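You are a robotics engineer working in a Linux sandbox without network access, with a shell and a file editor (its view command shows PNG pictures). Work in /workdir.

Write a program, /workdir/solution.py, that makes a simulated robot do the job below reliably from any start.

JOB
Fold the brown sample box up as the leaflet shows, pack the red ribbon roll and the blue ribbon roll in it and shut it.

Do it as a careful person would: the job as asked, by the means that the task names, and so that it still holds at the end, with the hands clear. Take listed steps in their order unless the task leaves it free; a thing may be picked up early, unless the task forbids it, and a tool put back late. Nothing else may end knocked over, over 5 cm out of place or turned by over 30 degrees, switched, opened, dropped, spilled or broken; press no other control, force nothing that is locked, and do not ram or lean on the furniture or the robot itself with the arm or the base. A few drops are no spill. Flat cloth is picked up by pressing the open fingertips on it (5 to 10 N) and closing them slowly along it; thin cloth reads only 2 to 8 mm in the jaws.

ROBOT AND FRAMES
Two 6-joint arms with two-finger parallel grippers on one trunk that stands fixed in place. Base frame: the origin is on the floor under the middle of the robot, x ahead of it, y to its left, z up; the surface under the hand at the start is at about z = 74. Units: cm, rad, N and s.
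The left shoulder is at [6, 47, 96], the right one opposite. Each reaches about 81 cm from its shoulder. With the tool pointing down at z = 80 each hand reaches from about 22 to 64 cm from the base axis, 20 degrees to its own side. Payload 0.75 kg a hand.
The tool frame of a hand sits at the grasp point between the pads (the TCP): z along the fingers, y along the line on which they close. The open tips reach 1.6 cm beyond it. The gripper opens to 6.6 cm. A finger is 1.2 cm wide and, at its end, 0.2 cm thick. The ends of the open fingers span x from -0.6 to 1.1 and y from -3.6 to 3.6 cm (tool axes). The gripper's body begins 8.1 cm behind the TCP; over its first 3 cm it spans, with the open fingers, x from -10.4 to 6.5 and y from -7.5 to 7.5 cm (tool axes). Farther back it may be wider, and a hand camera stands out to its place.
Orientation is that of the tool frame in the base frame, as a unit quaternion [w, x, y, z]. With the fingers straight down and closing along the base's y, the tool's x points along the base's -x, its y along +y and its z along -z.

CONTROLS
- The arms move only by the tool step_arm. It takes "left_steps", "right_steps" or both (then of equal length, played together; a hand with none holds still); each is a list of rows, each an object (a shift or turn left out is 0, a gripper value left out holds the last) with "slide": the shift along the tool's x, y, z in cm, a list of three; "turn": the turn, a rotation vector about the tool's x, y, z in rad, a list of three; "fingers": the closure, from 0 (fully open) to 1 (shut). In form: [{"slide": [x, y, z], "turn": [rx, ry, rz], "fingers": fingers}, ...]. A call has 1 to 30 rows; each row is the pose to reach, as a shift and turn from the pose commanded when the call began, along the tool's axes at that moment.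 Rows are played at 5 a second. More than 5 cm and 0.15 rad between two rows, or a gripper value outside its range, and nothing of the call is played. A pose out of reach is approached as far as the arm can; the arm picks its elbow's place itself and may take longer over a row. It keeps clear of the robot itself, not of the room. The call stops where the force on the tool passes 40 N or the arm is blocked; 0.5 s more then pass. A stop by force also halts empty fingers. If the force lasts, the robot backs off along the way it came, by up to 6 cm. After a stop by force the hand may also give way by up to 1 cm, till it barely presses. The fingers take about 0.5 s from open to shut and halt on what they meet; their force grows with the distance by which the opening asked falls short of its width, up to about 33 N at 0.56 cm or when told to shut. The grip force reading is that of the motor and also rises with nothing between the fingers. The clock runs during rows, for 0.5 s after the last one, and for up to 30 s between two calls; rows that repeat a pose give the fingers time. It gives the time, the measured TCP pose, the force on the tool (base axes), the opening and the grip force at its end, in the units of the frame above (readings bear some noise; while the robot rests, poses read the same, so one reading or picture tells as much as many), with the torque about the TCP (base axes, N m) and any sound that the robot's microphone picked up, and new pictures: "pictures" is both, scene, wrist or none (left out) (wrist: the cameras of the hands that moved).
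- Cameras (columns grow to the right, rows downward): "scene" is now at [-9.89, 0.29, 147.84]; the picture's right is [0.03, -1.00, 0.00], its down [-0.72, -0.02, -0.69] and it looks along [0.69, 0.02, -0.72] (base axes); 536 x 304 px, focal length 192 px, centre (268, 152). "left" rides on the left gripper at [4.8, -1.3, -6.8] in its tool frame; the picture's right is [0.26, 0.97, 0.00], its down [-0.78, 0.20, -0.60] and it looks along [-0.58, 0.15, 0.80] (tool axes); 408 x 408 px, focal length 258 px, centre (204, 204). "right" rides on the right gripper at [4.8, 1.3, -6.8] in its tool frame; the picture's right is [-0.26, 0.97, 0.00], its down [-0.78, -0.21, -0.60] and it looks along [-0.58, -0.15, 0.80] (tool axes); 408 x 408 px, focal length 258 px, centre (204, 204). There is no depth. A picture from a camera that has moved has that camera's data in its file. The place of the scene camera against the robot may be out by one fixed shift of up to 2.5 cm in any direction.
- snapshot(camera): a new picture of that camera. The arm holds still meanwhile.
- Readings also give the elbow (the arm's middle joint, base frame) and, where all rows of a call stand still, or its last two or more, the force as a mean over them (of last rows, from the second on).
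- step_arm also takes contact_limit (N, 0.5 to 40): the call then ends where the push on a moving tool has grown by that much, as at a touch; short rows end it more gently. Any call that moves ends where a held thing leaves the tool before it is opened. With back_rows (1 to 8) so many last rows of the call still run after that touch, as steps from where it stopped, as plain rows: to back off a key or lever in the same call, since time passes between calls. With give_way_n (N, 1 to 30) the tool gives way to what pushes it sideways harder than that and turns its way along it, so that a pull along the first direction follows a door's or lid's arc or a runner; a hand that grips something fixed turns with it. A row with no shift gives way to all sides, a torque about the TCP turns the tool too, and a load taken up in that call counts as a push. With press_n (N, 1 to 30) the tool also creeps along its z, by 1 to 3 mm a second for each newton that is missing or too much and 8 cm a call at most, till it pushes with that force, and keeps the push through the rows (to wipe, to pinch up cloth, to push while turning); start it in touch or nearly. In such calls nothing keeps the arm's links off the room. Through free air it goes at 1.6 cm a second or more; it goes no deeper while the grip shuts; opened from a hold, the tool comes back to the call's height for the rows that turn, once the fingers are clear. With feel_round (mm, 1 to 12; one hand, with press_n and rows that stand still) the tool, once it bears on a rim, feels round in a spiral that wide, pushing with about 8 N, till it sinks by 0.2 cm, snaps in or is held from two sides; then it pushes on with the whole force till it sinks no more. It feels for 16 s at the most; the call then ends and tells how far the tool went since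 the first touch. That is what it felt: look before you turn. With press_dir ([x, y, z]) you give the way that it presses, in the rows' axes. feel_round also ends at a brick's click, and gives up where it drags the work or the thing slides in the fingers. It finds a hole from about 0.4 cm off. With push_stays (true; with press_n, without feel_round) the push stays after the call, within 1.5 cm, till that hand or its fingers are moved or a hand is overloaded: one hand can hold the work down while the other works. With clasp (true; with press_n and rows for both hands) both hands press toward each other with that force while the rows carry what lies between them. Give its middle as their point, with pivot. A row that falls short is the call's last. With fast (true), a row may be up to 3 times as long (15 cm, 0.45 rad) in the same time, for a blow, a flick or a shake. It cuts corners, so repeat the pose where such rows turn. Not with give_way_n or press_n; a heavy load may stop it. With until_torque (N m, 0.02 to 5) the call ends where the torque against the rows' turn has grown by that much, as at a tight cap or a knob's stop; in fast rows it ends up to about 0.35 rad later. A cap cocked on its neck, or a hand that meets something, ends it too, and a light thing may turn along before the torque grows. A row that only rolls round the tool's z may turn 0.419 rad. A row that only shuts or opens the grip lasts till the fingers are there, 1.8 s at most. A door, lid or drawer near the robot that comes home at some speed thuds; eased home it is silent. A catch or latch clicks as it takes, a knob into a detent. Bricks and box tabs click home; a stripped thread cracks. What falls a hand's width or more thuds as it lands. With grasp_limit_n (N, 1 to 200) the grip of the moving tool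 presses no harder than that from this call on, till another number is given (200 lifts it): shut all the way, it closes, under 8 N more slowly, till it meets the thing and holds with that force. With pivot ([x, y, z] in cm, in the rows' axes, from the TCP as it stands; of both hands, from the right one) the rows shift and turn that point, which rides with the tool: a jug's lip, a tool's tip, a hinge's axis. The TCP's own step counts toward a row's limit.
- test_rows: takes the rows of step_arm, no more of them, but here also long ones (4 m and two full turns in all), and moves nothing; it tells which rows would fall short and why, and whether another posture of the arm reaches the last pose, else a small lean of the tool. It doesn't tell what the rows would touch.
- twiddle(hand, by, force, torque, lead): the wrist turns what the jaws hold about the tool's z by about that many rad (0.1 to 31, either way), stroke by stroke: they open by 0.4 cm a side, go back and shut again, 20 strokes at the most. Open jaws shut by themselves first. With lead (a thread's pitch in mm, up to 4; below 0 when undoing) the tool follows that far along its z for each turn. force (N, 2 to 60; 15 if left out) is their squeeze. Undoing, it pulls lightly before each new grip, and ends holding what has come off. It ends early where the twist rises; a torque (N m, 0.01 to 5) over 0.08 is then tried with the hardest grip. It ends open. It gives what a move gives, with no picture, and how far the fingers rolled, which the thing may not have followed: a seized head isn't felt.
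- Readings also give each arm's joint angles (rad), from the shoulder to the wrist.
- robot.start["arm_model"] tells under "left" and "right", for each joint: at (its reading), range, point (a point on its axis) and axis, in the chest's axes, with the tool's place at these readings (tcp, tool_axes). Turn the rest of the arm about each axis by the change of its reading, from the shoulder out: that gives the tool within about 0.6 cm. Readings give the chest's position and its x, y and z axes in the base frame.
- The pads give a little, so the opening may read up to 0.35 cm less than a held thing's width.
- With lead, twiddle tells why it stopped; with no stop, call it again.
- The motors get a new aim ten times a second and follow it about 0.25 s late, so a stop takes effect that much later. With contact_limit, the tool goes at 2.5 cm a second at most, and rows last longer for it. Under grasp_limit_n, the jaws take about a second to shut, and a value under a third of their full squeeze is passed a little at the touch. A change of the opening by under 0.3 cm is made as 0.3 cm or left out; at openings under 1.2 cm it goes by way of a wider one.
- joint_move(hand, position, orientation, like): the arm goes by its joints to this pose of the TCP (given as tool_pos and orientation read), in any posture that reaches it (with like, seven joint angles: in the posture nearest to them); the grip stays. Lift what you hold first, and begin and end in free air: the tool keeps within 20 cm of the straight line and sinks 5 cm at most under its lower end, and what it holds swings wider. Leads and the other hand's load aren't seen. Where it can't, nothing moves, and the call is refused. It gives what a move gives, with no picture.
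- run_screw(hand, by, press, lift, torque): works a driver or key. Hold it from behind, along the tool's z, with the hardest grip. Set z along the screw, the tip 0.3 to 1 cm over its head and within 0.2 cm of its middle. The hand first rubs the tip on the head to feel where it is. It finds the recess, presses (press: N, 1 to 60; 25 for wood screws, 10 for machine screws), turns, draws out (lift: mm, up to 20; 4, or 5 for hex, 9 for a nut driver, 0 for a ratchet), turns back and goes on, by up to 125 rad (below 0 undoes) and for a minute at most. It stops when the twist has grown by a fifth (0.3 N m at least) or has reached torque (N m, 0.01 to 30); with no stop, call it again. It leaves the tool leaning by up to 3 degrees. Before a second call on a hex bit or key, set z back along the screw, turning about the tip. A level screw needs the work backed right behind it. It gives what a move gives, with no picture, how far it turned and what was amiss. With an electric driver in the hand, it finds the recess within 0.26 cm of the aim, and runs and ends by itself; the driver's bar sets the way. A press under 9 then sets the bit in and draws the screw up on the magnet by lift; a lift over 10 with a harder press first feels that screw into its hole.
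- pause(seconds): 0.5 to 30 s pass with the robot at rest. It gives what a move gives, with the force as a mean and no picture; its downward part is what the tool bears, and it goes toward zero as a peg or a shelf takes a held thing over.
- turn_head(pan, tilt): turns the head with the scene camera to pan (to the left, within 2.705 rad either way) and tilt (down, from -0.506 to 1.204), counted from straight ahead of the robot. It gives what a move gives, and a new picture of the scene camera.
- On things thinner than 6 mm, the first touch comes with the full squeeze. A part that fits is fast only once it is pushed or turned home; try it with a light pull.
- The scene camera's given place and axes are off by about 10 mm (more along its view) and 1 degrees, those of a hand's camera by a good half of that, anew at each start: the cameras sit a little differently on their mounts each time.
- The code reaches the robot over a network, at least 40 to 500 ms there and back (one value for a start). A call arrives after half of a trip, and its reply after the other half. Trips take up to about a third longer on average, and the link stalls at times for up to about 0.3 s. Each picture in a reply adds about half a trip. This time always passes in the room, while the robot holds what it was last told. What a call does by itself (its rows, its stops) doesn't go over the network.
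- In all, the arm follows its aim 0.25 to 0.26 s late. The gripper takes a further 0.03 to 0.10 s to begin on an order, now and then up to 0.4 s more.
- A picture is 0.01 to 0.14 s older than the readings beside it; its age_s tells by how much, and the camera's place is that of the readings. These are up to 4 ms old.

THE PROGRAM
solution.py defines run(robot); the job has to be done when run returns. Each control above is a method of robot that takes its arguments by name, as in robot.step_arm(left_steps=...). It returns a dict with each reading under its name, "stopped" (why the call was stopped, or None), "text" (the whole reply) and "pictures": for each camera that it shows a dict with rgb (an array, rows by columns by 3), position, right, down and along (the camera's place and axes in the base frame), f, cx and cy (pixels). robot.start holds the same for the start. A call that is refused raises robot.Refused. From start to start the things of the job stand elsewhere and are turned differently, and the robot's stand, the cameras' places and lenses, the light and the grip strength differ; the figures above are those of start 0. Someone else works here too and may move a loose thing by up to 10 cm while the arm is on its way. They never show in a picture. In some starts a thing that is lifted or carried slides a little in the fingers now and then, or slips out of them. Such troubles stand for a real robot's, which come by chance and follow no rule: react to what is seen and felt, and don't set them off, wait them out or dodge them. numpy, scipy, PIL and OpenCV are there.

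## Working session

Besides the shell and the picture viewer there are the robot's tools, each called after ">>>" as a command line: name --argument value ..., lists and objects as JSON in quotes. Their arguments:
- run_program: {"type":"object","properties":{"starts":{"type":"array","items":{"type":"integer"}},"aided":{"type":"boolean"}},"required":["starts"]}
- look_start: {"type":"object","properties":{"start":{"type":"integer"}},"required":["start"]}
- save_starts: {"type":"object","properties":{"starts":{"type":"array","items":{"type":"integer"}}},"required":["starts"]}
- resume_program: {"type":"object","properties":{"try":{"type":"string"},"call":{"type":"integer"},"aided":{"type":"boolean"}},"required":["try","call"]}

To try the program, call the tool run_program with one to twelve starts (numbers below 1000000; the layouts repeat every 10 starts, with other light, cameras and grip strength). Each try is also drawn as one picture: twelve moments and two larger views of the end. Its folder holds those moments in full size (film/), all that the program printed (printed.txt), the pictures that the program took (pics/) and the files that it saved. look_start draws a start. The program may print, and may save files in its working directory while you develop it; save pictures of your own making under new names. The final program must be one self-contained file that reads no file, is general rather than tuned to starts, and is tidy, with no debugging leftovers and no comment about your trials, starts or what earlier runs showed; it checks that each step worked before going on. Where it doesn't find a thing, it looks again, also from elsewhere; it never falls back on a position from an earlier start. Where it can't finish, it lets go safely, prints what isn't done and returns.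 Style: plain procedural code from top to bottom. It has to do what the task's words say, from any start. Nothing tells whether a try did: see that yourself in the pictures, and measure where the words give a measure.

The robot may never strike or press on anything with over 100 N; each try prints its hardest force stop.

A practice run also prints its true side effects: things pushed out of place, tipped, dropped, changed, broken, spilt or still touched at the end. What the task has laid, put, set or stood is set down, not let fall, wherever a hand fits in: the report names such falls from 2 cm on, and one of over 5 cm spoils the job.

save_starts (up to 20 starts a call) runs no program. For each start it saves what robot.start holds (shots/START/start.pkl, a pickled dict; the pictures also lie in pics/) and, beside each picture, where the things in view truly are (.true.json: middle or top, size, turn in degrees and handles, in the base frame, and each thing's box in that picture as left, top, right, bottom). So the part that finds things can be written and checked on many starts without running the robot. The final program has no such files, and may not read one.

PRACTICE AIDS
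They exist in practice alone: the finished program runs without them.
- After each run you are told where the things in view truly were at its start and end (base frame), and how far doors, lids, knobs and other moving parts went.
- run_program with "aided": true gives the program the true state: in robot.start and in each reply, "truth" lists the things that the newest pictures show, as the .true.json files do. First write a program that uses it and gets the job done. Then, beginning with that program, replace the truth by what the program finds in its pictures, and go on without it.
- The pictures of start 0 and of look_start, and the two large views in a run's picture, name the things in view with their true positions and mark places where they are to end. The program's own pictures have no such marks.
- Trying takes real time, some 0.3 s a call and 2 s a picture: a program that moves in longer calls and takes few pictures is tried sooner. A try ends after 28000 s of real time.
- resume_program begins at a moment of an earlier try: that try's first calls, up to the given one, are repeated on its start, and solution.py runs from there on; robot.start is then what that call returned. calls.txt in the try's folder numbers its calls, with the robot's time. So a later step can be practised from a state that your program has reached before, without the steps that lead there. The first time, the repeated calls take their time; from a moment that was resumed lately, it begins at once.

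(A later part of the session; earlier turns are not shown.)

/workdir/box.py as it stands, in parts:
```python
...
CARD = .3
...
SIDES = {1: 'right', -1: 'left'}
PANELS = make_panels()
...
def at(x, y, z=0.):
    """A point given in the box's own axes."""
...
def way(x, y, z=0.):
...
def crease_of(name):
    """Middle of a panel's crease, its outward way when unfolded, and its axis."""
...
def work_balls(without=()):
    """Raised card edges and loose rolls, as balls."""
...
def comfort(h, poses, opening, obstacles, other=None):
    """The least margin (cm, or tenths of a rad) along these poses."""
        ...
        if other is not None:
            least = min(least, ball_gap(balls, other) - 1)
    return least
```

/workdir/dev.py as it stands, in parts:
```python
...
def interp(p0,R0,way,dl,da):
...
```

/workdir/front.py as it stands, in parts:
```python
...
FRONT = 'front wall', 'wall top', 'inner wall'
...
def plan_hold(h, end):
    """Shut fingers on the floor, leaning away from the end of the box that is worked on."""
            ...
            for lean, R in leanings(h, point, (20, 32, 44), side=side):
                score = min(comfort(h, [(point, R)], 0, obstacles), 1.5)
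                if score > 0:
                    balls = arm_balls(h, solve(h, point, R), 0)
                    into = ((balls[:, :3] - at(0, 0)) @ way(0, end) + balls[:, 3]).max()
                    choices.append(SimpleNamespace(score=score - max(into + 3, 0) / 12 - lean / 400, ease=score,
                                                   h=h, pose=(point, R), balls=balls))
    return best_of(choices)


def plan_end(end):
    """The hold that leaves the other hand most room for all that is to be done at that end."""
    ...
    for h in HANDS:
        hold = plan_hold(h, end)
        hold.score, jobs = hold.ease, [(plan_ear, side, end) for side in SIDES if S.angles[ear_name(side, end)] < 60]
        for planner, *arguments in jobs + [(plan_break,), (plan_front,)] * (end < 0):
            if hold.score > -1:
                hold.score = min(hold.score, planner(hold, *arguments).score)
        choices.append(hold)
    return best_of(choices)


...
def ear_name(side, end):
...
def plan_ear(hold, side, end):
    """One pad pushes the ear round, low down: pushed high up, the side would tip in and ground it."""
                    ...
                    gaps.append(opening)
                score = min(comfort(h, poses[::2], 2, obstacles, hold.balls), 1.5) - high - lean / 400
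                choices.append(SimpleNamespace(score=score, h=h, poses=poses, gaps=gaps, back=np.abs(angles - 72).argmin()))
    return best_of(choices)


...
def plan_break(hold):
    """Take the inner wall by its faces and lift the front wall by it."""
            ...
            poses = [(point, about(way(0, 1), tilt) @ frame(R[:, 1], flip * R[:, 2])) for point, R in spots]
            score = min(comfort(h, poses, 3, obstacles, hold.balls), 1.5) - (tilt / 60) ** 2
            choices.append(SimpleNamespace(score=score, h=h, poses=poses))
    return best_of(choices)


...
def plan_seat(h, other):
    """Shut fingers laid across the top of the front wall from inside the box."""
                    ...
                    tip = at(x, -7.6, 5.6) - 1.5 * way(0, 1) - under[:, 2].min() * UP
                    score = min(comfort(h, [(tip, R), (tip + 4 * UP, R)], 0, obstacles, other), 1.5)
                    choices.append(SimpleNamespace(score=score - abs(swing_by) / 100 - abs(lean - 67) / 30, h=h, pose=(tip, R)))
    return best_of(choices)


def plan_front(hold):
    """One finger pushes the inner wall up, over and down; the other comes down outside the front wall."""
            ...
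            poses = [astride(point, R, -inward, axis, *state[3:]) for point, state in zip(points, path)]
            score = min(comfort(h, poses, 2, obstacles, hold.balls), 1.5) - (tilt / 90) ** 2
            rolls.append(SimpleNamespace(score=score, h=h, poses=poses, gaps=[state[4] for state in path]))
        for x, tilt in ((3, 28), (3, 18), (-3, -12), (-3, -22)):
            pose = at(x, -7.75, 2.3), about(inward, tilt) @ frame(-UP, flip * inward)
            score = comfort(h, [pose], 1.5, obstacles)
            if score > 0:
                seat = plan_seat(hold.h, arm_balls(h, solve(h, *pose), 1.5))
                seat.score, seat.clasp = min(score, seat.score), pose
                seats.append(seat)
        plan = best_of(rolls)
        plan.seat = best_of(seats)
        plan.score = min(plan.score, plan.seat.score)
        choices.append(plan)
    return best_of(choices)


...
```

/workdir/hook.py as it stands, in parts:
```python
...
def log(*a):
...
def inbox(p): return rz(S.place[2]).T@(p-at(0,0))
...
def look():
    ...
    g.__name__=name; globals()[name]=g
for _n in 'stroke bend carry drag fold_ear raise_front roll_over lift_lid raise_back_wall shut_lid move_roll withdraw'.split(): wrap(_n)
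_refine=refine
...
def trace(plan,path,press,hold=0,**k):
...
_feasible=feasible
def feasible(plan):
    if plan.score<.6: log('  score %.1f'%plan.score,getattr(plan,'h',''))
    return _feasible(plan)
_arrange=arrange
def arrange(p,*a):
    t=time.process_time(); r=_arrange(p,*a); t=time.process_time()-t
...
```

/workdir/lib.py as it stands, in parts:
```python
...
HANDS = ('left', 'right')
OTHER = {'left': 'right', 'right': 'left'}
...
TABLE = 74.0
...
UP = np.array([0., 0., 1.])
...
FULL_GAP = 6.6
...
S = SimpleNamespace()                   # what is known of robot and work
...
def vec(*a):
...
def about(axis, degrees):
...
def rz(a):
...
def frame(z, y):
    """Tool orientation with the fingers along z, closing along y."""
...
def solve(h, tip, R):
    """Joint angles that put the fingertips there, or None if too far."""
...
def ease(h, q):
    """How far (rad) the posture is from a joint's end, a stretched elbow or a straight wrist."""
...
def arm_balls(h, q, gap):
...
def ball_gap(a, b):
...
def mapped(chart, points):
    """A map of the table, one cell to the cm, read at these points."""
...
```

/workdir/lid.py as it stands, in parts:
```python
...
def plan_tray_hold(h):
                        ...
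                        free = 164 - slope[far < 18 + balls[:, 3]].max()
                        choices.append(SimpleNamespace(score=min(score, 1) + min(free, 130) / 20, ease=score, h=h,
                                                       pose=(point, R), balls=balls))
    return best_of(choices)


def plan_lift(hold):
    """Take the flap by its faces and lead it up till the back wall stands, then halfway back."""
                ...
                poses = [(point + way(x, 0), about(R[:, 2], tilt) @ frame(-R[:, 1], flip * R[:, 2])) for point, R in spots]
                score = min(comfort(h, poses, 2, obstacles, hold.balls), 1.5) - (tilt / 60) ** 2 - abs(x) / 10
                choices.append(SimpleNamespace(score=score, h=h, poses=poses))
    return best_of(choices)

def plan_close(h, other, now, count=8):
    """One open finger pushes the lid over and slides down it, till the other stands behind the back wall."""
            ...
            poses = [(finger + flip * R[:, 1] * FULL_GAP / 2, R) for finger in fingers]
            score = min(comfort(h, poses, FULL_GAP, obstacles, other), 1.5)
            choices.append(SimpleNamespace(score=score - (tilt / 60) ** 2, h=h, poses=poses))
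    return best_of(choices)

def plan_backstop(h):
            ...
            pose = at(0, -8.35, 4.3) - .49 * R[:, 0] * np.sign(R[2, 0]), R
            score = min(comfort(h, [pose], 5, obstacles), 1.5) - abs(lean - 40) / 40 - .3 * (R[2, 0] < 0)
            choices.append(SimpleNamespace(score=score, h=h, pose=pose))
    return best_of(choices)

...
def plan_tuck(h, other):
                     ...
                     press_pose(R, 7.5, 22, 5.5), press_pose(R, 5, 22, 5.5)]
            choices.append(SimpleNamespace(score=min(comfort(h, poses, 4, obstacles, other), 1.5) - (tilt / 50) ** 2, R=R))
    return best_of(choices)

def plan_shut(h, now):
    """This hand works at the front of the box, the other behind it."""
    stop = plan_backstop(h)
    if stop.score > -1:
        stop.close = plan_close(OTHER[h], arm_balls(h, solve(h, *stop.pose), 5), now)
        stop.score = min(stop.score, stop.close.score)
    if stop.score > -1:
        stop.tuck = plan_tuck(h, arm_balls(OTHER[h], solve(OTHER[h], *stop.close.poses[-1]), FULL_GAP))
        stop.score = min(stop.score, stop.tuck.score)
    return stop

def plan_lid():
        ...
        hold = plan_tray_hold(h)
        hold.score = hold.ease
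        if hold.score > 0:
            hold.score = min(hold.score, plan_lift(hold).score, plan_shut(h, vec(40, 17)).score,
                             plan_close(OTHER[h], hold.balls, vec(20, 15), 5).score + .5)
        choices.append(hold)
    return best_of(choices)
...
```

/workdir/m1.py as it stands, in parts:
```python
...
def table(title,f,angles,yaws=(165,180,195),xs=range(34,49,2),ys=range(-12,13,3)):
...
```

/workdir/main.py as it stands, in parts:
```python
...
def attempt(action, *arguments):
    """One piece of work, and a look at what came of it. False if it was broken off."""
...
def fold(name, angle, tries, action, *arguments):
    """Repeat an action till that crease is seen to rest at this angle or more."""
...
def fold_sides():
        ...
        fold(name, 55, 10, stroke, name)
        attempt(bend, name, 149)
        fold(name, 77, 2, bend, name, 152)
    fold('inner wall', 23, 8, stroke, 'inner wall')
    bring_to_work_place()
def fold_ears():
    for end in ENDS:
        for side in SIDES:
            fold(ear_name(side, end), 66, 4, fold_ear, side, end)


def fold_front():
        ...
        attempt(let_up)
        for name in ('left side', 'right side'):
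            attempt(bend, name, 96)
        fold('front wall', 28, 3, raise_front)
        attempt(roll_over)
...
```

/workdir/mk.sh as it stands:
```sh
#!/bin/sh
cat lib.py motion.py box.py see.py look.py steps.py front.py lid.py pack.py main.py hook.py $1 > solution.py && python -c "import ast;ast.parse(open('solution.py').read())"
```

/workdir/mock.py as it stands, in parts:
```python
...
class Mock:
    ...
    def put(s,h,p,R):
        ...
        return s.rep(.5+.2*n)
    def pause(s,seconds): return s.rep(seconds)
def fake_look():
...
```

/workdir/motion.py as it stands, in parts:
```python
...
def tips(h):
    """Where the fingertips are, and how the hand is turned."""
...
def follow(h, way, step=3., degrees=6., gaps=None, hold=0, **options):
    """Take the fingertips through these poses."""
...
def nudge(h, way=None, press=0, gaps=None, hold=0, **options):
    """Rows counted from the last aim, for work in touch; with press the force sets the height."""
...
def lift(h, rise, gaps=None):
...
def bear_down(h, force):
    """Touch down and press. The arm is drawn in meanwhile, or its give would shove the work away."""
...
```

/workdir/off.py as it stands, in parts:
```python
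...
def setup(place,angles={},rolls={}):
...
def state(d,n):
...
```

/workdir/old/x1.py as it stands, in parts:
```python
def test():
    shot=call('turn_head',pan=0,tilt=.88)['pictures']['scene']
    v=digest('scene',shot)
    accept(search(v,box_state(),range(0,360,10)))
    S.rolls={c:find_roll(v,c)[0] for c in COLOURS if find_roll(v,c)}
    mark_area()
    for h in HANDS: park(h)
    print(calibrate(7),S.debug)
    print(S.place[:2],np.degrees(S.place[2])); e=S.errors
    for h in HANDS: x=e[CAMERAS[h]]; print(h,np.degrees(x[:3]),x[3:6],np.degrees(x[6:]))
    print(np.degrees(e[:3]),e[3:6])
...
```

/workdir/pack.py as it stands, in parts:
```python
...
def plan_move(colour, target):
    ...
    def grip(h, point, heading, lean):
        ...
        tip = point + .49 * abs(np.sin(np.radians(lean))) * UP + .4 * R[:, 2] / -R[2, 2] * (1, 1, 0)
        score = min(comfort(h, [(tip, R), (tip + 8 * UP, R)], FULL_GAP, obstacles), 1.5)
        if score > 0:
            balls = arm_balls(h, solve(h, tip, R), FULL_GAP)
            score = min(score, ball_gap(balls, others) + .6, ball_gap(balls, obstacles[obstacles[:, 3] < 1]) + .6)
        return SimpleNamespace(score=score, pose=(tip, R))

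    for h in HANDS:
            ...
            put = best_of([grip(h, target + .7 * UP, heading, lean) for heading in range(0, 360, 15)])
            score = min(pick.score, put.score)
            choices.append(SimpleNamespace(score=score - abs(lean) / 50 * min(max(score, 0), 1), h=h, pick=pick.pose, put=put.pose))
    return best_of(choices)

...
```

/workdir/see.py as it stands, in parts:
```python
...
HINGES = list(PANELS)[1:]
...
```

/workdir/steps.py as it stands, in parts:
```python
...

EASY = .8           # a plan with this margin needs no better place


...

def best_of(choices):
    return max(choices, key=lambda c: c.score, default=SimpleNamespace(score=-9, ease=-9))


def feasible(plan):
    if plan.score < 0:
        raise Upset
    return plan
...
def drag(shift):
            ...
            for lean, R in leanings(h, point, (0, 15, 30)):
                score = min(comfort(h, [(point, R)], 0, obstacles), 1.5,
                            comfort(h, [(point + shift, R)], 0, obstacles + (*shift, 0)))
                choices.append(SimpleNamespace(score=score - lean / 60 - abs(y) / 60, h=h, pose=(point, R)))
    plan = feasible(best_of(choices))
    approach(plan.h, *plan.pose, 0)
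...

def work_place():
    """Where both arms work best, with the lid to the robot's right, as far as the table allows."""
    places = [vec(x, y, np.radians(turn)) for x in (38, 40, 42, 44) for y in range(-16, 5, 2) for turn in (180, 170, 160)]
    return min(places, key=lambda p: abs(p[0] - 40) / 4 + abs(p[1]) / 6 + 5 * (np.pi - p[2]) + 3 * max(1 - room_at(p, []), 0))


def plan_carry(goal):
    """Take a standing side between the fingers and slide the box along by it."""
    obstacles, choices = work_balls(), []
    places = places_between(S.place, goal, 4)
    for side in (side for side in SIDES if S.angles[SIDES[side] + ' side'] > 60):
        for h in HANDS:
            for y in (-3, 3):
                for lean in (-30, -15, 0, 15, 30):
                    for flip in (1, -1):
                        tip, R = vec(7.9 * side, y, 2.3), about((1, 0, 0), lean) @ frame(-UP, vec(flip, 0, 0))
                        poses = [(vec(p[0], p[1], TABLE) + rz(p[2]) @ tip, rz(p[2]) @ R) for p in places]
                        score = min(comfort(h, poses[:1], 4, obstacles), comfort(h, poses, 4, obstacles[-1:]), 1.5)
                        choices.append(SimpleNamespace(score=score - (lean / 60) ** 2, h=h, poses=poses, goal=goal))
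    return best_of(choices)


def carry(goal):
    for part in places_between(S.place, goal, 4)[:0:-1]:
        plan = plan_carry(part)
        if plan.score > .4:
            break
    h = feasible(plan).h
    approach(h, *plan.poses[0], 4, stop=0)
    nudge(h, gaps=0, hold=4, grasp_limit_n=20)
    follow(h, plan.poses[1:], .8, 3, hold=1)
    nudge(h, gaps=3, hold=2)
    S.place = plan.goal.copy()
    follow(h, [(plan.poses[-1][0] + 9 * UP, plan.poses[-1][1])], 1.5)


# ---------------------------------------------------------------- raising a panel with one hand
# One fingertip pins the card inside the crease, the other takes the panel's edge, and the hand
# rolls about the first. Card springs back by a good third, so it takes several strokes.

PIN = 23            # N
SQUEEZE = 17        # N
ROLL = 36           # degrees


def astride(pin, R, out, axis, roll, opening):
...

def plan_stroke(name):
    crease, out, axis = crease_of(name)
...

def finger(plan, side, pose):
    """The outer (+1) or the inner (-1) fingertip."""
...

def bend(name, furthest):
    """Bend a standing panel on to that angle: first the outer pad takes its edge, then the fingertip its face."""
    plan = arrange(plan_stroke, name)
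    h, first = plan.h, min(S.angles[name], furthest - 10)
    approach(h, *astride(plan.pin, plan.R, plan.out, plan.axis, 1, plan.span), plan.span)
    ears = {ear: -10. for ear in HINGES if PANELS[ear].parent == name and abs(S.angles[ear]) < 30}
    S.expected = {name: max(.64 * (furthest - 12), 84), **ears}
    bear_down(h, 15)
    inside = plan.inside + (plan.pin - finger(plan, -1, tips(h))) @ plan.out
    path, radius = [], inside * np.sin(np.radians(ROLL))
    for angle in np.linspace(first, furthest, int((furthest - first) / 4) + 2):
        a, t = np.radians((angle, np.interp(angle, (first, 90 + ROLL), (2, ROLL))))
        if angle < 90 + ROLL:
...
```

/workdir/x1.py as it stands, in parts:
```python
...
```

```bash
cd /workdir && mkdir -p old/c7 && cp *.py old/c7/ && python - <<'EOF'
import re
s=open('steps.py').read()

s=s.replace('''def best_of(choices):
    return max(choices, key=lambda c: c.score, default=SimpleNamespace(score=-9, ease=-9))
''','''def option(margin, drawback=0., **details):
    """One way to do a piece of work. It scores its least margin, less a share for what speaks against it."""
    margin = min(margin, AMPLE)
    return SimpleNamespace(margin=margin, score=margin - drawback * max(margin, 0) / AMPLE, **details)


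def best_of(options):
    return max(options, key=lambda c: c.score, default=option(-9))
''')
s=s.replace('''    if plan.score < 0:
        raise Upset''','''    if plan.margin < 0:
        raise Upset''')
s=s.replace('''EASY = .8           # a plan with this margin needs no better place
''','''AMPLE = 1.5         # more margin than this is no better
EASY = .8           # a plan with this score needs no better place
''')
s=s.replace('''                score = min(comfort(h, [(point, R)], 0, obstacles), 1.5,
                            comfort(h, [(point + shift, R)], 0, obstacles + (*shift, 0)))
                choices.append(SimpleNamespace(score=score - lean / 60 - abs(y) / 60, h=h, pose=(point, R)))
''','''                margin = min(comfort(h, [(point, R)], 0, obstacles),
                             comfort(h, [(point + shift, R)], 0, obstacles + (*shift, 0)))
                choices.append(option(margin, (lean + abs(y)) / 60, h=h, pose=(point, R)))
''')
a=s.index('def arrange('); b=s.index('# ---------------------------------------------------------------- raising')
s=s[:a]+'''def work_place():
    """Where both arms work best, with the lid to the robot's right, as far as the table allows."""
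    places = [vec(x, y, np.radians(turn)) for x in (38, 40, 42, 44) for y in range(-16, 5, 2) for turn in (180, 170, 160)]
    return min(places, key=lambda p: abs(p[0] - 40) / 4 + abs(p[1]) / 6 + 5 * (np.pi - p[2]) + 3 * max(1 - room_at(p, []), 0))


def standing_sides():
    return [side for side in SIDES if S.angles[SIDES[side] + ' side'] > 60]


def plan_carry(sides, goal=None):
    """Take a standing side between the fingers and slide the box along by it."""
    obstacles, choices = work_balls(), []
    places = [S.place] if goal is None else places_between(S.place, goal, 4)
    for side in sides:
        for h in HANDS:
            for y in (-3, 3):
                for lean in (-30, -15, 0, 15, 30):
                    for flip in (1, -1):
                        tip, R = vec(7.8 * side, y, 2.3), about((1, 0, 0), lean) @ frame(-UP, vec(flip, 0, 0))
                        poses = [(vec(p[0], p[1], TABLE) + rz(p[2]) @ tip, rz(p[2]) @ R) for p in places]
                        margin = min(comfort(h, poses[:1], 5, obstacles), comfort(h, poses, 5, obstacles[-1:]))
                        choices.append(option(margin, (lean / 60) ** 2, h=h, poses=poses, goal=places[-1]))
    return best_of(choices)


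def take_side(plan):
    h, (tip, R) = feasible(plan).h, plan.poses[-1]
    approach(h, *plan.poses[0], 5.4, stop=0)
    nudge(h, gaps=0, hold=5, grasp_limit_n=20)
    follow(h, plan.poses, .8, 3, hold=1)
    nudge(h, gaps=4, hold=2)
    S.place = plan.goal.copy()
    follow(h, [(tip + 9 * UP, R)], 1.5)


def carry(goal):
    """To the goal, or as far towards it as one hand reaches."""
    for part in places_between(S.place, goal, 4)[:0:-1]:
        plan = plan_carry(standing_sides(), part)
        if plan.score > .3:
            break
    take_side(plan)


def arrange(planner, *arguments):
    """A plan for the next piece of work; the box is moved first if it lies awkwardly."""
    plan = planner(*arguments)
    if plan.score >= EASY:
        return plan
    place, best, goal = S.place.copy(), plan.score + .25, None
    middle, turns = (work_place(), (0, -.17, .17)) if standing_sides() else (place, (0,))
    steps = [vec(x, y, turn) for x in range(-12, 13, 3) for y in range(-12, 13, 3) for turn in turns]
    for far, step in sorted(((np.linalg.norm(step * (1, 1, 20)), step) for step in steps), key=lambda s: s[0])[:100]:
        if goal is not None and best > EASY + .2 - far / 20:
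            break
        if has_room(place, middle + step, S.rolls.values()):
            S.place = middle + step
            score = planner(*arguments).score - far / 40
            if score > best:
                best, goal = score, S.place
    S.place = place
    if goal is not None:
        if standing_sides() and plan_carry(standing_sides(), goal).score > .3:
            carry(goal)
        else:
            drag((goal - place) * (1, 1, 0))
        look()
        plan = planner(*arguments)
    return feasible(plan)


def erect(side):
    """A side that has sagged outward is gripped upright; the crease's friction keeps it there."""
    take_side(arrange(plan_carry, [side]))


'''+s[b:]

a=s.index('def plan_stroke('); b=s.index('def finger(plan')
s=s[:a]+'''def plan_pinch(name, inside, span, path, shoves):
    """A hand that goes through these rolls and openings, pinning the card so far inside the crease."""
    crease, out, axis = crease_of('wall top' if name == 'inner wall' else name)
    footing = mapped(S.footing, crease + (span - inside) * out)[0] / 2
    obstacles, choices = work_balls([name]), []
    for h in HANDS:
        for lean in range(-30, 31, 10):
            for along in (0,) if name == 'inner wall' else (-2, 0, 2):
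                for flip in (1, -1):
                    R = about(out, lean) @ frame(-UP, flip * out)
                    pin = crease + along * axis - inside * out + CARD / 2 * UP
                    poses = [astride(pin, R, out, axis, *state) for state in path]
                    shoved = [(tip - shove * out, turned) for (tip, turned), shove in zip(poses, shoves)]
                    margin = min(comfort(h, poses, 4, obstacles), comfort(h, shoved, 4, obstacles[-1:]), footing)
                    choices.append(option(margin, (lean / 32) ** 2 + abs(along) / 20, h=h, R=R, pin=pin))
    plan = best_of(choices)
    vars(plan).update(out=out, axis=axis, inside=inside, span=span)
    return plan


def plan_stroke(name):
    width, angle = PANELS[name].width, S.angles[name]
    if name == 'inner wall':
        width, angle = width + .6, angle + S.angles['wall top']
    flat = angle < 7
    reach = width * np.cos(np.radians(angle)) + CARD / 2 * np.sin(np.radians(angle)) + (.55 if flat else .7)
    inside = min(FULL_GAP - reach, 1.5)
    span = inside + reach
    plan = plan_pinch(name, inside, span, ((-5, span), (ROLL / 2, span - 1), (ROLL + 2, 3)), (-.5, 2, 3))
    plan.width, plan.flat = width, flat
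    return plan


def bend_path(name, furthest, inside):
    """Rolls and openings that bend a standing panel on: first the outer pad takes its edge, then the fingertip its face."""
    first, radius, path = min(S.angles[name], 90), inside * np.sin(np.radians(BEND_ROLL)), []
    for angle in np.linspace(first, furthest, int((furthest - first) / 4) + 2):
        a, t = np.radians((angle, np.interp(angle, (first, 90 + BEND_ROLL), (2, BEND_ROLL))))
        if angle < 90 + BEND_ROLL:
            opening = inside * np.cos(t) + PANELS[name].width * np.cos(a - t) + CARD / 2
        else:
            across = inside + radius * np.cos(a) + CARD / 2 * np.sin(a)
            rise = radius * np.sin(a) - CARD / 2 * (1 + np.cos(a))
            t, opening = np.arctan2(rise, across), np.hypot(rise, across)
        path.append((np.degrees(t), min(opening - .15, FULL_GAP)))
    return path


def plan_bend(name, furthest):
    reach = PANELS[name].width * max(np.cos(np.radians(S.angles[name])), 0) + CARD / 2 + .6
    inside = min(FULL_GAP - reach, 4.3)
    return plan_pinch(name, inside, FULL_GAP, [(1, FULL_GAP), *bend_path(name, furthest, inside)[::-5][::-1]], ())


'''+s[b:]
a=s.index('def bend(')
s=s[:a]+'''def bend(name, furthest):
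    plan = arrange(plan_bend, name, furthest)
    h = plan.h
    approach(h, *astride(plan.pin, plan.R, plan.out, plan.axis, 1, plan.span), plan.span)
    ears = {ear: -5. for ear in HINGES if PANELS[ear].parent == name and abs(S.angles[ear]) < 30}
    S.expected = {name: .64 * (furthest - 22), **ears}
    bear_down(h, 15)
    path = bend_path(name, furthest, plan.inside + (plan.pin - finger(plan, -1, tips(h))) @ plan.out)
    trace(plan, path, PIN, 8, grasp_limit_n=25)
    trace(plan, path[::-2] + [(2, plan.span)], 8)
    lift(h, 9)
'''
s=s.replace('''ROLL = 36           # degrees
''','''ROLL = 36           # degrees
BEND_ROLL = 34
''')
open('steps.py','w').write(s)

s=open('box.py').read()
s=s.replace("ball_gap(balls, other) - 1)","ball_gap(balls, other) - .4)")
open('box.py','w').write(s)

s=open('front.py').read()
s=s.replace('''                score = min(comfort(h, [(point, R)], 0, obstacles), 1.5)
                if score > 0:
                    balls = arm_balls(h, solve(h, point, R), 0)
                    into = ((balls[:, :3] - at(0, 0)) @ way(0, end) + balls[:, 3]).max()
                    choices.append(SimpleNamespace(score=score - max(into + 3, 0) / 12 - lean / 400, ease=score,
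                                                   h=h, pose=(point, R), balls=balls))
''','''                margin = comfort(h, [(point, R)], 0, obstacles)
                if margin > 0:
                    balls = arm_balls(h, solve(h, point, R), 0)
                    into = ((balls[:, :3] - at(0, 0)) @ way(0, end) + balls[:, 3]).max()
                    choices.append(option(margin, max(into + 3, 0) / 12 + lean / 400, h=h, pose=(point, R), balls=balls))
''')
s=s.replace('''        hold = plan_hold(h, end)
        hold.score, jobs = hold.ease, [(plan_ear, side, end) for side in SIDES if S.angles[ear_name(side, end)] < 60]
        for planner, *arguments in jobs + [(plan_break,), (plan_front,)] * (end < 0):
            if hold.score > -1:
                hold.score = min(hold.score, planner(hold, *arguments).score)
        choices.append(hold)
    return best_of(choices)
''','''        hold = plan_hold(h, end)
        hold.score, jobs = hold.margin, [(plan_ear, side, end) for side in SIDES if S.angles[ear_name(side, end)] < 60]
        for planner, *arguments in jobs + [(plan_break,), (plan_front,)] * (end < 0):
            if hold.margin > -1:
                depend(hold, planner(hold, *arguments))
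        choices.append(hold)
    return best_of(choices)
''')
s=s.replace('''                score = min(comfort(h, poses[::2], 2, obstacles, hold.balls), 1.5) - high - lean / 400
                choices.append(SimpleNamespace(score=score, h=h, poses=poses, gaps=gaps, back=np.abs(angles - 72).argmin()))
''','''                choices.append(option(comfort(h, poses[::2], 2, obstacles, hold.balls), high + lean / 400,
                                      h=h, poses=poses, gaps=gaps, back=np.abs(angles - 72).argmin()))
''')
s=s.replace('''            score = min(comfort(h, poses, 3, obstacles, hold.balls), 1.5) - (tilt / 60) ** 2
            choices.append(SimpleNamespace(score=score, h=h, poses=poses))
''','''            choices.append(option(comfort(h, poses, 3, obstacles, hold.balls), (tilt / 60) ** 2, h=h, poses=poses))
''')
s=s.replace('''                    score = min(comfort(h, [(tip, R), (tip + 4 * UP, R)], 0, obstacles, other), 1.5)
                    choices.append(SimpleNamespace(score=score - abs(swing_by) / 100 - abs(lean - 67) / 30, h=h, pose=(tip, R)))
''','''                    margin = comfort(h, [(tip, R), (tip + 4 * UP, R)], 0, obstacles, other)
                    choices.append(option(margin, abs(swing_by) / 100 + abs(lean - 67) / 30, h=h, pose=(tip, R)))
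''')
s=s.replace('''            score = min(comfort(h, poses, 2, obstacles, hold.balls), 1.5) - (tilt / 90) ** 2
            rolls.append(SimpleNamespace(score=score, h=h, poses=poses, gaps=[state[4] for state in path]))
''','''            rolls.append(option(comfort(h, poses, 2, obstacles, hold.balls), (tilt / 90) ** 2,
                                h=h, poses=poses, gaps=[state[4] for state in path]))
''')
s=s.replace('''            score = comfort(h, [pose], 1.5, obstacles)
            if score > 0:
                seat = plan_seat(hold.h, arm_balls(h, solve(h, *pose), 1.5))
                seat.score, seat.clasp = min(score, seat.score), pose
                seats.append(seat)
        plan = best_of(rolls)
        plan.seat = best_of(seats)
        plan.score = min(plan.score, plan.seat.score)
        choices.append(plan)
''','''            clasp = option(comfort(h, [pose], 1.5, obstacles))
            if clasp.margin > 0:
                seats.append(plan_seat(hold.h, arm_balls(h, solve(h, *pose), 1.5)))
                seats[-1].clasp = pose
                depend(seats[-1], clasp)
        plan = best_of(rolls)
        plan.seat = depend(plan, best_of(seats))
        choices.append(plan)
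''')
open('front.py','w').write(s)

s=open('steps.py').read()
s=s.replace('''def feasible(plan):''','''def depend(plan, part):
    """A plan is no better than this part of it."""
    plan.margin, plan.score = min(plan.margin, part.margin), min(plan.score, part.score)
    return part


def feasible(plan):''')
open('steps.py','w').write(s)

s=open('lid.py').read()
s=s.replace('''                    score = min(comfort(h, [(point, R)], 0, obstacles), 1.5)
                    if score > 0:
                        balls = arm_balls(h, solve(h, point, R), 0)
                        score = min(score, 2 * ball_gap(balls[balls[:, 3] > 1.2], obstacles))
''','''                    margin = comfort(h, [(point, R)], 0, obstacles)
                    if margin > 0:
                        balls = arm_balls(h, solve(h, point, R), 0)
                        margin = min(margin, 1, 2 * ball_gap(balls[balls[:, 3] > 1.2], obstacles))
''')
s=s.replace('''                        choices.append(SimpleNamespace(score=min(score, 1) + min(free, 130) / 20, ease=score, h=h,
                                                       pose=(point, R), balls=balls))
''','''                        choices.append(option(margin, h=h, pose=(point, R), balls=balls))
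                        choices[-1].score += min(free, 130) / 20
''')
s=s.replace('''                score = min(comfort(h, poses, 2, obstacles, hold.balls), 1.5) - (tilt / 60) ** 2 - abs(x) / 10
                choices.append(SimpleNamespace(score=score, h=h, poses=poses))
''','''                margin = comfort(h, poses, 2, obstacles, hold.balls)
                choices.append(option(margin, (tilt / 60) ** 2 + abs(x) / 10, h=h, poses=poses))
''')
s=s.replace('''            score = min(comfort(h, poses, FULL_GAP, obstacles, other), 1.5)
            choices.append(SimpleNamespace(score=score - (tilt / 60) ** 2, h=h, poses=poses))
''','''            choices.append(option(comfort(h, poses, FULL_GAP, obstacles, other), (tilt / 60) ** 2, h=h, poses=poses))
''')
s=s.replace('''            score = min(comfort(h, [pose], 5, obstacles), 1.5) - abs(lean - 40) / 40 - .3 * (R[2, 0] < 0)
            choices.append(SimpleNamespace(score=score, h=h, pose=pose))
''','''            choices.append(option(comfort(h, [pose], 5, obstacles), abs(lean - 40) / 40 + .3 * (R[2, 0] < 0), h=h, pose=pose))
''')
s=s.replace('''            choices.append(SimpleNamespace(score=min(comfort(h, poses, 4, obstacles, other), 1.5) - (tilt / 50) ** 2, R=R))
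''','''            choices.append(option(comfort(h, poses, 4, obstacles, other), (tilt / 50) ** 2, R=R))
''')
s=s.replace('''    if stop.score > -1:
        stop.close = plan_close(OTHER[h], arm_balls(h, solve(h, *stop.pose), 5), now)
        stop.score = min(stop.score, stop.close.score)
    if stop.score > -1:
        stop.tuck = plan_tuck(h, arm_balls(OTHER[h], solve(OTHER[h], *stop.close.poses[-1]), FULL_GAP))
        stop.score = min(stop.score, stop.tuck.score)
''','''    if stop.margin > -1:
        stop.close = depend(stop, plan_close(OTHER[h], arm_balls(h, solve(h, *stop.pose), 5), now))
    if stop.margin > -1:
        rear = arm_balls(OTHER[h], solve(OTHER[h], *stop.close.poses[-1]), FULL_GAP)
        stop.tuck = depend(stop, plan_tuck(h, rear))
''')
s=s.replace('''        hold.score = hold.ease
        if hold.score > 0:
            hold.score = min(hold.score, plan_lift(hold).score, plan_shut(h, vec(40, 17)).score,
                             plan_close(OTHER[h], hold.balls, vec(20, 15), 5).score + .5)
''','''        hold.score = hold.margin
        if hold.margin > 0:
            for part in (plan_lift(hold), plan_close(OTHER[h], hold.balls, vec(20, 15), 5), plan_shut(h, vec(40, 17))):
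                depend(hold, part)
''')
open('lid.py','w').write(s)

s=open('pack.py').read()
s=s.replace('''        score = min(comfort(h, [(tip, R), (tip + 8 * UP, R)], FULL_GAP, obstacles), 1.5)
        if score > 0:
            balls = arm_balls(h, solve(h, tip, R), FULL_GAP)
            score = min(score, ball_gap(balls, others) + .6, ball_gap(balls, obstacles[obstacles[:, 3] < 1]) + .6)
        return SimpleNamespace(score=score, pose=(tip, R))
''','''        margin = comfort(h, [(tip, R), (tip + 8 * UP, R)], FULL_GAP, obstacles)
        if margin > 0:
            balls = arm_balls(h, solve(h, tip, R), FULL_GAP)
            margin = min(margin, ball_gap(balls, others) + .6, ball_gap(balls, obstacles[obstacles[:, 3] < 1]) + .6)
        return option(margin, pose=(tip, R))
''')
s=s.replace('''            score = min(pick.score, put.score)
            choices.append(SimpleNamespace(score=score - abs(lean) / 50 * min(max(score, 0), 1), h=h, pick=pick.pose, put=put.pose))
''','''            choices.append(option(min(pick.margin, put.margin), abs(lean) / 40, h=h, pick=pick.pose, put=put.pose))
''')
open('pack.py','w').write(s)

s=open('main.py').read()
s=s.replace('''        attempt(bend, name, 149)
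        fold(name, 77, 2, bend, name, 152)
''','''        attempt(bend, name, 154)
        fold(name, 78, 3, bend, name, 158)
''')
s=s.replace('''        for name in ('left side', 'right side'):
            attempt(bend, name, 96)
''','''        for side in SIDES:
            attempt(erect, side)
''')
open('main.py','w').write(s)

s=open('hook.py').read()
s=s.replace("'stroke bend carry","'stroke bend erect carry")
s=s.replace("log('  score %.1f'%plan.score,","log('  score %.1f margin %.1f'%(plan.score,plan.margin),")
open('hook.py','w').write(s)
s=open('mock.py').read()
s=s.replace("    def pause(s,seconds)","    def snapshot(s,camera): return {}\n    def pause(s,seconds)")
open('mock.py','w').write(s)
EOF
./mk.sh x1.py; cat > m2.py <<'EOF'
from m1 import *
A={'RS':80,'LS':80,'IW':26}
B={**A,'LBE':78,'RBE':78}
C={'RS':90,'LS':90,'LBE':80,'RBE':80,'LFE':90,'RFE':90,'FW':90,'WT':90,'IW':90}
k=dict(xs=range(36,47,2),ys=range(-9,10,3),yaws=(170,180,190))
if sys.argv[1]=='a':
    table('front end',lambda:plan_end(-1),B,**k)
else:
    table('far bend',lambda:plan_bend('left side',154),{'RS':82,'LS':70},**k)
    table('near bend',lambda:plan_bend('right side',154),{'LS':82,'RS':70},**k)
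    table('far erect',lambda:plan_carry([-1]),B,**k)
    table('wing bend',lambda:plan_bend('left lid wing',168),{**C,'LW':70,'RW':95},**k)
EOF
python m2.py a > /tmp/a.txt & python m2.py b > /tmp/b.txt; wait; cat /tmp/a.txt /tmp/b.txt
```

```text
front end  y= [-9, -6, -3, 0, 3, 6, 9]
36  -1r  0r  3r  3r  3r  3r -1r |   7r  7r  3r  3r  3r  3r  3r |  -1r -1r  0r -1r -1r -1r  5r
38   0r -1r  0r  3r  3r  3r  3r |   0r  7r  7r  3r  3r  3r  3r |  -1r -1r  0r -1r  0r -1r -1r
40   0r  0r -1r  3r  3r  3r  3r |   0r -1r  7r  7r  3r  3r  3r |  -1r -1r -1r -1r  0r  0r  0r
42  -1r  0r -1r -1r  3r  3r  3r |  -1r -1r -1r  7r  7r  3r  3r |  -1r  0r  0r -3r  0r  0r  8r
44  -9r  0r  0r -1r -1r  3r  7r |   0r  0r -1r  7r  7r  7r  8r |  -1r -1r -1r -1r  0r  0r  8r
46  -9  -9r -1r  0r  0r -1r  2r |   1r  1r  0r  1r  0r  7r  2r |  -1r -1r  0r  0r -1r  3r  4r
far bend  y= [-9, -6, -3, 0, 3, 6, 9]
36  11r 11r 11r 11r 11l 11l 11l |  11r 11r 11r 11r 11l 11l 11l |  11r 11r 11r 11l 11l 11l 11l
38  11r 11r 11r 11r 11l 11l 11l |  11r 11r 11r 10l 11l 11l 11l |  11r 11r 11r 11l 11l 11l 11l
40  11r 11r 11r 10r 10l 11l 11l |  11r 11r 10r  9l 10l 11l 11l |  11r 11r 10r 10l 11l 11l 11l
42  11r 11r 10r  9r  9l 11l 11l |  11r 11r  9r  7r  9l 11l 11l |  11r 11r  9r  9l 10l 11l 11l
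44  11r 11r  9r  7r  6r  9l 11l |  11r 10r  9r  6l  9l 10l 11l |  11r  9r  6l  7l  9l 11l 11l
46  11r  9r  7r  7r  1r  2l  8l |  10r  9r  4r  0l  4l  9l 10l |   8r  2r  1l  7l  7l  9l 11l
near bend  y= [-9, -6, -3, 0, 3, 6, 9]
36  11r 11r 11r 11r 11l 11l 11l |  11r 11r 11r 10l 11l 11l 11l |  11r 11r 11r 11l 11l 11l 11l
38  11r 11r 11r 10r 10l 11l 11l |  11r 11r 11r 10l 11l 11l 11l |  11r 11r 10r 10l 11l 11l 11l
40  11r 11r 11r 10r  9l 11l 11l |  11r 11r 10r  9l 10l 11l 11l |  11r 11r  9r 10l 11l 11l 11l
42  11r 11r 10r  9r  7l 10l 11l |  11r 11r  9r  7l  9l 11l 11l |  11r 10r  7r  9l 10l 11l 11l
44  11r 10r  9r  7r  6l  8l 10l |  11r 10r  7r  6l  7l 10l 11l |  10r  8r  6r  7l  9l 10l 11l
46  11r  9r  7r  6r  3r  6l  9l |  10r  7r  6r  3l  6l  7l 10l |   9r  6r  3l  6l  7l  9l 11l
far erect  y= [-9, -6, -3, 0, 3, 6, 9]
36  15r 15r 15r 15r 15l 15l 15l |  15r 15r 15r 15l 15l 15l 15l |  15r 15r 15r 15l 15l 15l 15l
38  15r 15r 15r 15r 15l 15l 15l |  15r 15r 15r 14l 15l 15l 15l |  15r 15r 15r 15l 15l 15l 15l
40  15r 15r 15r 14r 14l 15l 15l |  15r 15r 15r 14l 15l 15l 15l |  15r 15r 14l 14l 15l 15l 15l
42  15r 15r 15r 14r 14r 14l 15l |  15r 15r 14r 14l 14l 15l 15l |  15r 14r 14l 14l 15l 15l 15l
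44  15r 15r 14r 14r 12r 14l 14l |  15r 14r 14r 12l 14l 14l 15l |  14r 14r 12l 14l 14l 15l 15l
46  15r 14r 14r 12r 12r 11l 14l |  14r 14r 12r 10l 12l 14l 14l |  14r 11r 12l 12l 14l 14l 15l
wing bend  y= [-9, -6, -3, 0, 3, 6, 9]
36  14r 14r 14r 14r 14r 14r 14r |  12r 12r 14r 14r 14r 14r 14r |  12r 12r 12r 12r 14r 14r 14r
38  13r 14r 14r 14r 14r 14r 14r |  12r 12r 14r 14r 14r 14r 14r |  12r 12r 12r 12r 13r 14r 14r
40  13r 14r 14r 14r 14r 14r 14r |  12r 12r 14r 14r 14r 14r 14r |  12r 12r 12r 12r 13r 14r 14r
42  14r 14r 14r 14r 14r 14r 14r |  12r 12r 14r 14r 14r 14r 14r |  12r 12r 12r 12r 14r 14r 14r
44  14r 14r 14r 14r 14r 14r 14r |  12r 12r 14r 14r 14r 14r 14r |  12r 12r 12r 13r 14r 14r 12r
46  14r 14r 14r 14r 14r 14r 14r |  12r 12r 14r 14r 14r 14r 14r |  13r 13r 13r 13r 14r 11r  5r
```

```bash
cd /workdir && cat > m3.py <<'EOF'
from m1 import *
B={'RS':80,'LS':80,'IW':26,'LBE':78,'RBE':78}
for pl in [(40,0,180),(38,-7,180),(40,6,180),(40,0,190),(40,0,170),(40,-6,180),(40,-6,170)]:
    setup(pl,B); h=plan_hold('right',-1); f=plan_front(h)
    e=[plan_ear(h,s,-1).score for s in SIDES]; b=plan_break(h)
    ob=work_balls(FRONT)
    print(pl,'hold %.1f'%h.margin,'ears',np.round(e,1),'break %.1f'%b.score,'roll %.1f'%comfort(f.h,f.poses,2,ob,h.balls),'seat %.1f'%f.seat.score)
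    w=arm_balls(f.h,solve(f.h,*f.poses[-1]),2); d=np.linalg.norm(w[:,None,:3]-h.balls[None,:,:3],axis=2)-w[:,None,3]-h.balls[None,:,3]
    i,j=np.unravel_index(d.argmin(),d.shape); B_=rz(S.place[2]).T
    print('   balls',i,j,inbox(w[i,:3]).round(1),inbox(h.balls[j,:3]).round(1),'hold z',(B_@h.pose[1][:,2]).round(2),'x',(B_@h.pose[1][:,0]).round(2),'| work z',(B_@f.poses[-1][1][:,2]).round(2),'x',(B_@f.poses[-1][1][:,0]).round(2), 'ease %.1f'%(10*ease(f.h,solve(f.h,*f.poses[-1]))))
EOF
python m3.py
```

```text
(40, 0, 180) hold 1.0 ears [1.3 1.4] break 1.5 roll 0.7 seat 1.5
   balls 0 0 [-2.4 -1.8 13.2] [-0.1  2.8 13.1] hold z [ 0.01 -0.34 -0.94] x [-1.   -0.02 -0.  ] | work z [ 0.17  0.   -0.98] x [ 0.98 -0.    0.17] ease 3.1
(38, -7, 180) hold 1.2 ears [1.  1.2] break 1.5 roll -0.1 seat 1.5
   balls 0 11 [ 5.4 -1.8 12.1] [-0.6  1.2 14.9] hold z [-0.01 -0.34 -0.94] x [ 0.04  0.94 -0.34] | work z [-0.5   0.   -0.87] x [ 0.87  0.   -0.5 ] ease 3.9
(40, 6, 180) hold 1.2 ears [1.3 1.4] break 1.5 roll 0.3 seat 1.5
   balls 0 11 [-4.3 -1.8 12.6] [ 0.8  1.2 14.9] hold z [ 0.03 -0.34 -0.94] x [-0.09  0.94 -0.34] | work z [ 0.34  0.   -0.94] x [0.94 0.   0.34] ease 3.4
(40, 0, 190) hold 1.3 ears [0.8 1. ] break 1.5 roll -0.1 seat 1.5
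   balls 0 11 [ 5.4 -1.8 12.1] [-1.   1.3 14.9] hold z [-0.06 -0.34 -0.94] x [ 0.16  0.93 -0.34] | work z [-0.5   0.   -0.87] x [ 0.87  0.   -0.5 ] ease 5.0
(40, 0, 170) hold 1.3 ears [1.3 1.3] break 1.5 roll 0.3 seat 1.5
   balls 0 11 [-4.3 -1.8 12.6] [ 1.2  1.3 14.9] hold z [ 0.07 -0.33 -0.94] x [-0.2   0.92 -0.34] | work z [ 0.34  0.   -0.94] x [0.94 0.   0.34] ease 0.6
(40, -6, 180) hold 1.2 ears [1.  1.2] break 1.5 roll -0.1 seat 1.5
   balls 0 11 [ 5.4 -1.8 12.1] [-0.7  1.2 14.9] hold z [-0.02 -0.34 -0.94] x [ 0.06  0.94 -0.34] | work z [-0.5   0.   -0.87] x [ 0.87  0.   -0.5 ] ease 3.9
(40, -6, 170) hold 1.3 ears [1.2 1. ] break 1.5 roll -0.0 seat 1.5
   balls 0 11 [ 3.5 -1.8 12.9] [ 1.   1.2 14.9] hold z [ 0.05 -0.34 -0.94] x [-0.13  0.93 -0.34] | work z [-0.34 -0.   -0.94] x [ 0.94  0.   -0.34] ease 3.7
```

```bash
cd /workdir && cat > m3.py <<'EOF'
from m1 import *
B={'RS':80,'LS':80,'IW':26,'LBE':78,'RBE':78}
h='right';end=-1
for pl in [(40,0,180),(38,-7,180),(40,6,180),(40,0,190),(40,0,170),(40,-6,170)]:
    setup(pl,B); obstacles=work_balls(); out=[]
    for point in (at(x, -4.5 * end, CARD) for x in (-.5, .5)):
        for side in (-60,-40,-20,0,20,40,60):
            for lean, R in leanings(h, point, (20,26, 32,38, 44,50), side=side,turns=range(0,360,30)):
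                m=comfort(h, [(point, R)], 0, obstacles)
                if m>.8:
                    balls = arm_balls(h, solve(h, point, R), 0)
                    into = ((balls[:, :3] - at(0, 0)) @ way(0, end) + balls[:, 3]).max()
                    out.append((round(into,1),round(m,1),side,lean,(rz(S.place[2]).T@R[:,0]).round(1),solve(h,point,R)[4].round(2)))
    out.sort(key=lambda o:o[0]); print(pl); 
    for o in out[:8:2]: print('  ',*o)
EOF
python m3.py
```

```text
(40, 0, 180)
   -2.0 1.2 20 20 [ 0.7 -0.7  0.2] 0.56
   -1.8 0.9 40 20 [ 0.5 -0.8  0.3] 0.7
   -1.8 1.1 60 20 [-0.6 -0.8  0.2] 0.86
   -1.7 0.9 40 20 [ 0.9 -0.5  0.2] 0.71
(38, -7, 180)
   -3.2 0.8 40 26 [ 0.8 -0.5  0.2] 0.5
   -2.1 0.8 60 20 [-0.7 -0.7  0.2] 0.71
   -1.9 1.1 40 20 [-0.5 -0.8  0.3] 0.54
   -1.9 1.0 40 20 [ 0.9 -0.5  0.2] 0.54
(40, 6, 180)
   -2.3 0.8 20 20 [ 0.7 -0.7  0.2] 0.69
   -2.0 1.3 40 20 [ 0.6 -0.8  0.3] 0.83
   -1.6 1.0 40 20 [-0.4 -0.9  0.3] 0.81
   -1.5 1.1 40 20 [ 0.9 -0.4  0.2] 0.83
(40, 0, 190)
   -2.5 1.2 60 20 [-0.8 -0.6  0.2] 0.87
   -2.4 0.9 60 20 [-0.8 -0.6  0.2] 0.89
   -2.2 0.9 60 20 [ 0.6 -0.7  0.3] 0.91
   -2.1 1.2 40 20 [-0.6 -0.7  0.3] 0.71
(40, 0, 170)
   -2.3 1.2 20 20 [ 0.8 -0.6  0.2] 0.55
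   -2.2 0.9 20 20 [ 0.8 -0.6  0.2] 0.54
   -1.6 0.9 40 26 [-0.6  0.7 -0.4] 0.61
   -1.4 1.1 20 20 [ 0.4 -0.9  0.3] 0.55
(40, -6, 170)
   -2.5 0.8 20 20 [ 0.8 -0.6  0.2] 0.43
   -2.2 0.9 20 20 [-0.7 -0.7  0.3] 0.42
   -2.0 0.9 40 20 [ 0.6 -0.7  0.3] 0.58
   -1.6 0.9 20 26 [ 0.6  0.7 -0.4] 0.32
```

```bash
cd /workdir && python - <<'EOF'
s=open('front.py').read()
a=s.index("    obstacles, choices = work_balls(), []\n    for point in (at(x, -4.5"); b=s.index("def plan_end")
s=s[:a]+'''    point, obstacles, choices = at(0, -4.5 * end, CARD), work_balls(), []
    for side in range(-60, 61, 20):
        for lean, R in leanings(h, point, (20, 32), range(0, 360, 30), side):
            margin = comfort(h, [(point, R)], 0, obstacles)
            if margin > 0:
                balls = arm_balls(h, solve(h, point, R), 0)
                into = ((balls[:, :3] - at(0, 0)) @ way(0, end) + balls[:, 3]).max()
                choices.append(option(min(margin, 1), max(into + 3, 0) / 8 + lean / 400, h=h, pose=(point, R), balls=balls))
    return best_of(choices)


'''+s[b:]
s=s.replace("clasp = option(comfort(h, [pose], 1.5, obstacles))","clasp = option(comfort(h, [pose], 1.5, obstacles, hold.balls))")
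open('front.py','w').write(s)
s=open('m2.py').read()
s=s[:s.index("else:")]+"else:\n    table('back end',lambda:plan_end(1),A,**k)\n"
open('m2.py','w').write(s)
EOF
./mk.sh x1.py; python m2.py a > /tmp/a.txt & python m2.py b > /tmp/b.txt; wait; cat /tmp/a.txt /tmp/b.txt
```

```text
front end  y= [-9, -6, -3, 0, 3, 6, 9]
36   8r  8r  8r  8r  8r  8r  8r |   8r  8r  8r  8r  8r  8r  8r |   8r  8r  8r  8r  8r  7r  5r
38   8r  8r  8r  8r  8r  8r  8r |   8r  8r  8r  8r  8r  8r  8r |   8r  8r  8r  8r  8r  8r  8r
40   8r  8r  8r  8r  8r  8r  8r |   8r  8r  8r  8r  8r  8r  8r |   8r  8r  8r  8r  8r  8r  8r
42   2r  8r  8r  8r  8r  8r  8r |   8r  8r  8r  8r  8r  8r  8r |   4r  8r  8r  8r  8r  8r  8r
44  -9r  2r  7r  8r  8r  8r  7r |   6r  8r  8r  8r  8r  8r  8r |   3r  8r  8r  8r  8r  8r  3r
46  -9  -9r  1r  6r  5r  0r  2r |   1r  8r  8r  7r  0r  8r  2r |  -1r  7r  8r  1r  8r  8r  4r
back end  y= [-9, -6, -3, 0, 3, 6, 9]
36   5l  7l  9l  9l  9l  9l  9l |  10l 10l 10l 10l 10l 10l 10l |  10l 10l 10l 10l 10l 10l 10l
38   8l  9l 10l 10l 10l 10l 10l |  10l 10l 10l 10l 10l 10l 10l |  10l 10l 10l 10l 10l 10l 10l
40  10l 10l 10l 10l 10l 10l 10l |  10l 10l 10l 10l 10l 10l 10l |  10l 10l 10l 10l 10l 10l  8l
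42  10l 10l 10l 10l 10l 10l 10l |  10l 10l 10l 10l 10l 10l 10l |  10l 10l 10l 10l 10l  8l  2l
44  10l 10l 10l 10l 10l 10l 10l |  10l 10l 10l 10l 10l 10l 10l |  10l 10l 10l 10l  7l  2l -9l
46  10l 10l 10l 10l 10l 10l 10l |  10l 10l 10l 10l 10l 10l  7l |  10l 10l 10l  6l  1l -9l -9 
```

```bash
cd /workdir && sed -i 's/^EASY = .8 /EASY = .7 /' steps.py && ./mk.sh x1.py && (python mock.py 0 7 > /tmp/a.txt 2>&1 & python mock.py 6 3 > /tmp/b.txt 2>&1; wait; cat /tmp/a.txt /tmp/b.txt; grep -hE "score|BAD|BIG|drag|carry|UPSET|arrange|move_roll" /tmp/mock0.txt /tmp/mock6.txt /tmp/mock7.txt /tmp/mock3.txt | cut -c1-100)
```

```text
0 ok t1344 calls 765 cpu 8
7 ok t1267 calls 726 cpu 10
6 ok t1289 calls 744 cpu 9
3 ok t1234 calls 708 cpu 8
0 move_roll red [60.  8. 74.]
21 move_roll blue [ 60. -24.  74.]
107 carry [40.   -8.    3.14]
182 carry [43.   -2.    2.97]
190   score 0.4 margin 0.5 left
214   score 0.4 margin 0.5 left
231 carry [40.   -8.    3.14]
663 move_roll red [36.7 -7.  74.3]
663   score 0.5 margin 0.9 left
683 move_roll blue [43.3 -7.  74.3]
0 move_roll red [58. 16. 74.]
152 carry [ 36.   -12.     2.97]
160   score 0.1 margin 0.1 right
184   score 0.0 margin 0.1 right
200 carry [42.   -6.    3.14]
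642 move_roll red [38.7 -5.  74.3]
662 move_roll blue [45.3 -5.  74.3]
662   score 0.2 margin 0.6 right
123 carry [37.   -3.    3.14]
183 carry [40.    0.    3.14]
236 carry [37.    0.    3.14]
625 move_roll red [33.7  1.  74.3]
645 move_roll blue [40.3  1.  74.3]
174 carry [40.    0.    3.14]
607 move_roll red [36.7  1.  74.3]
627 move_roll blue [43.3  1.  74.3]
```

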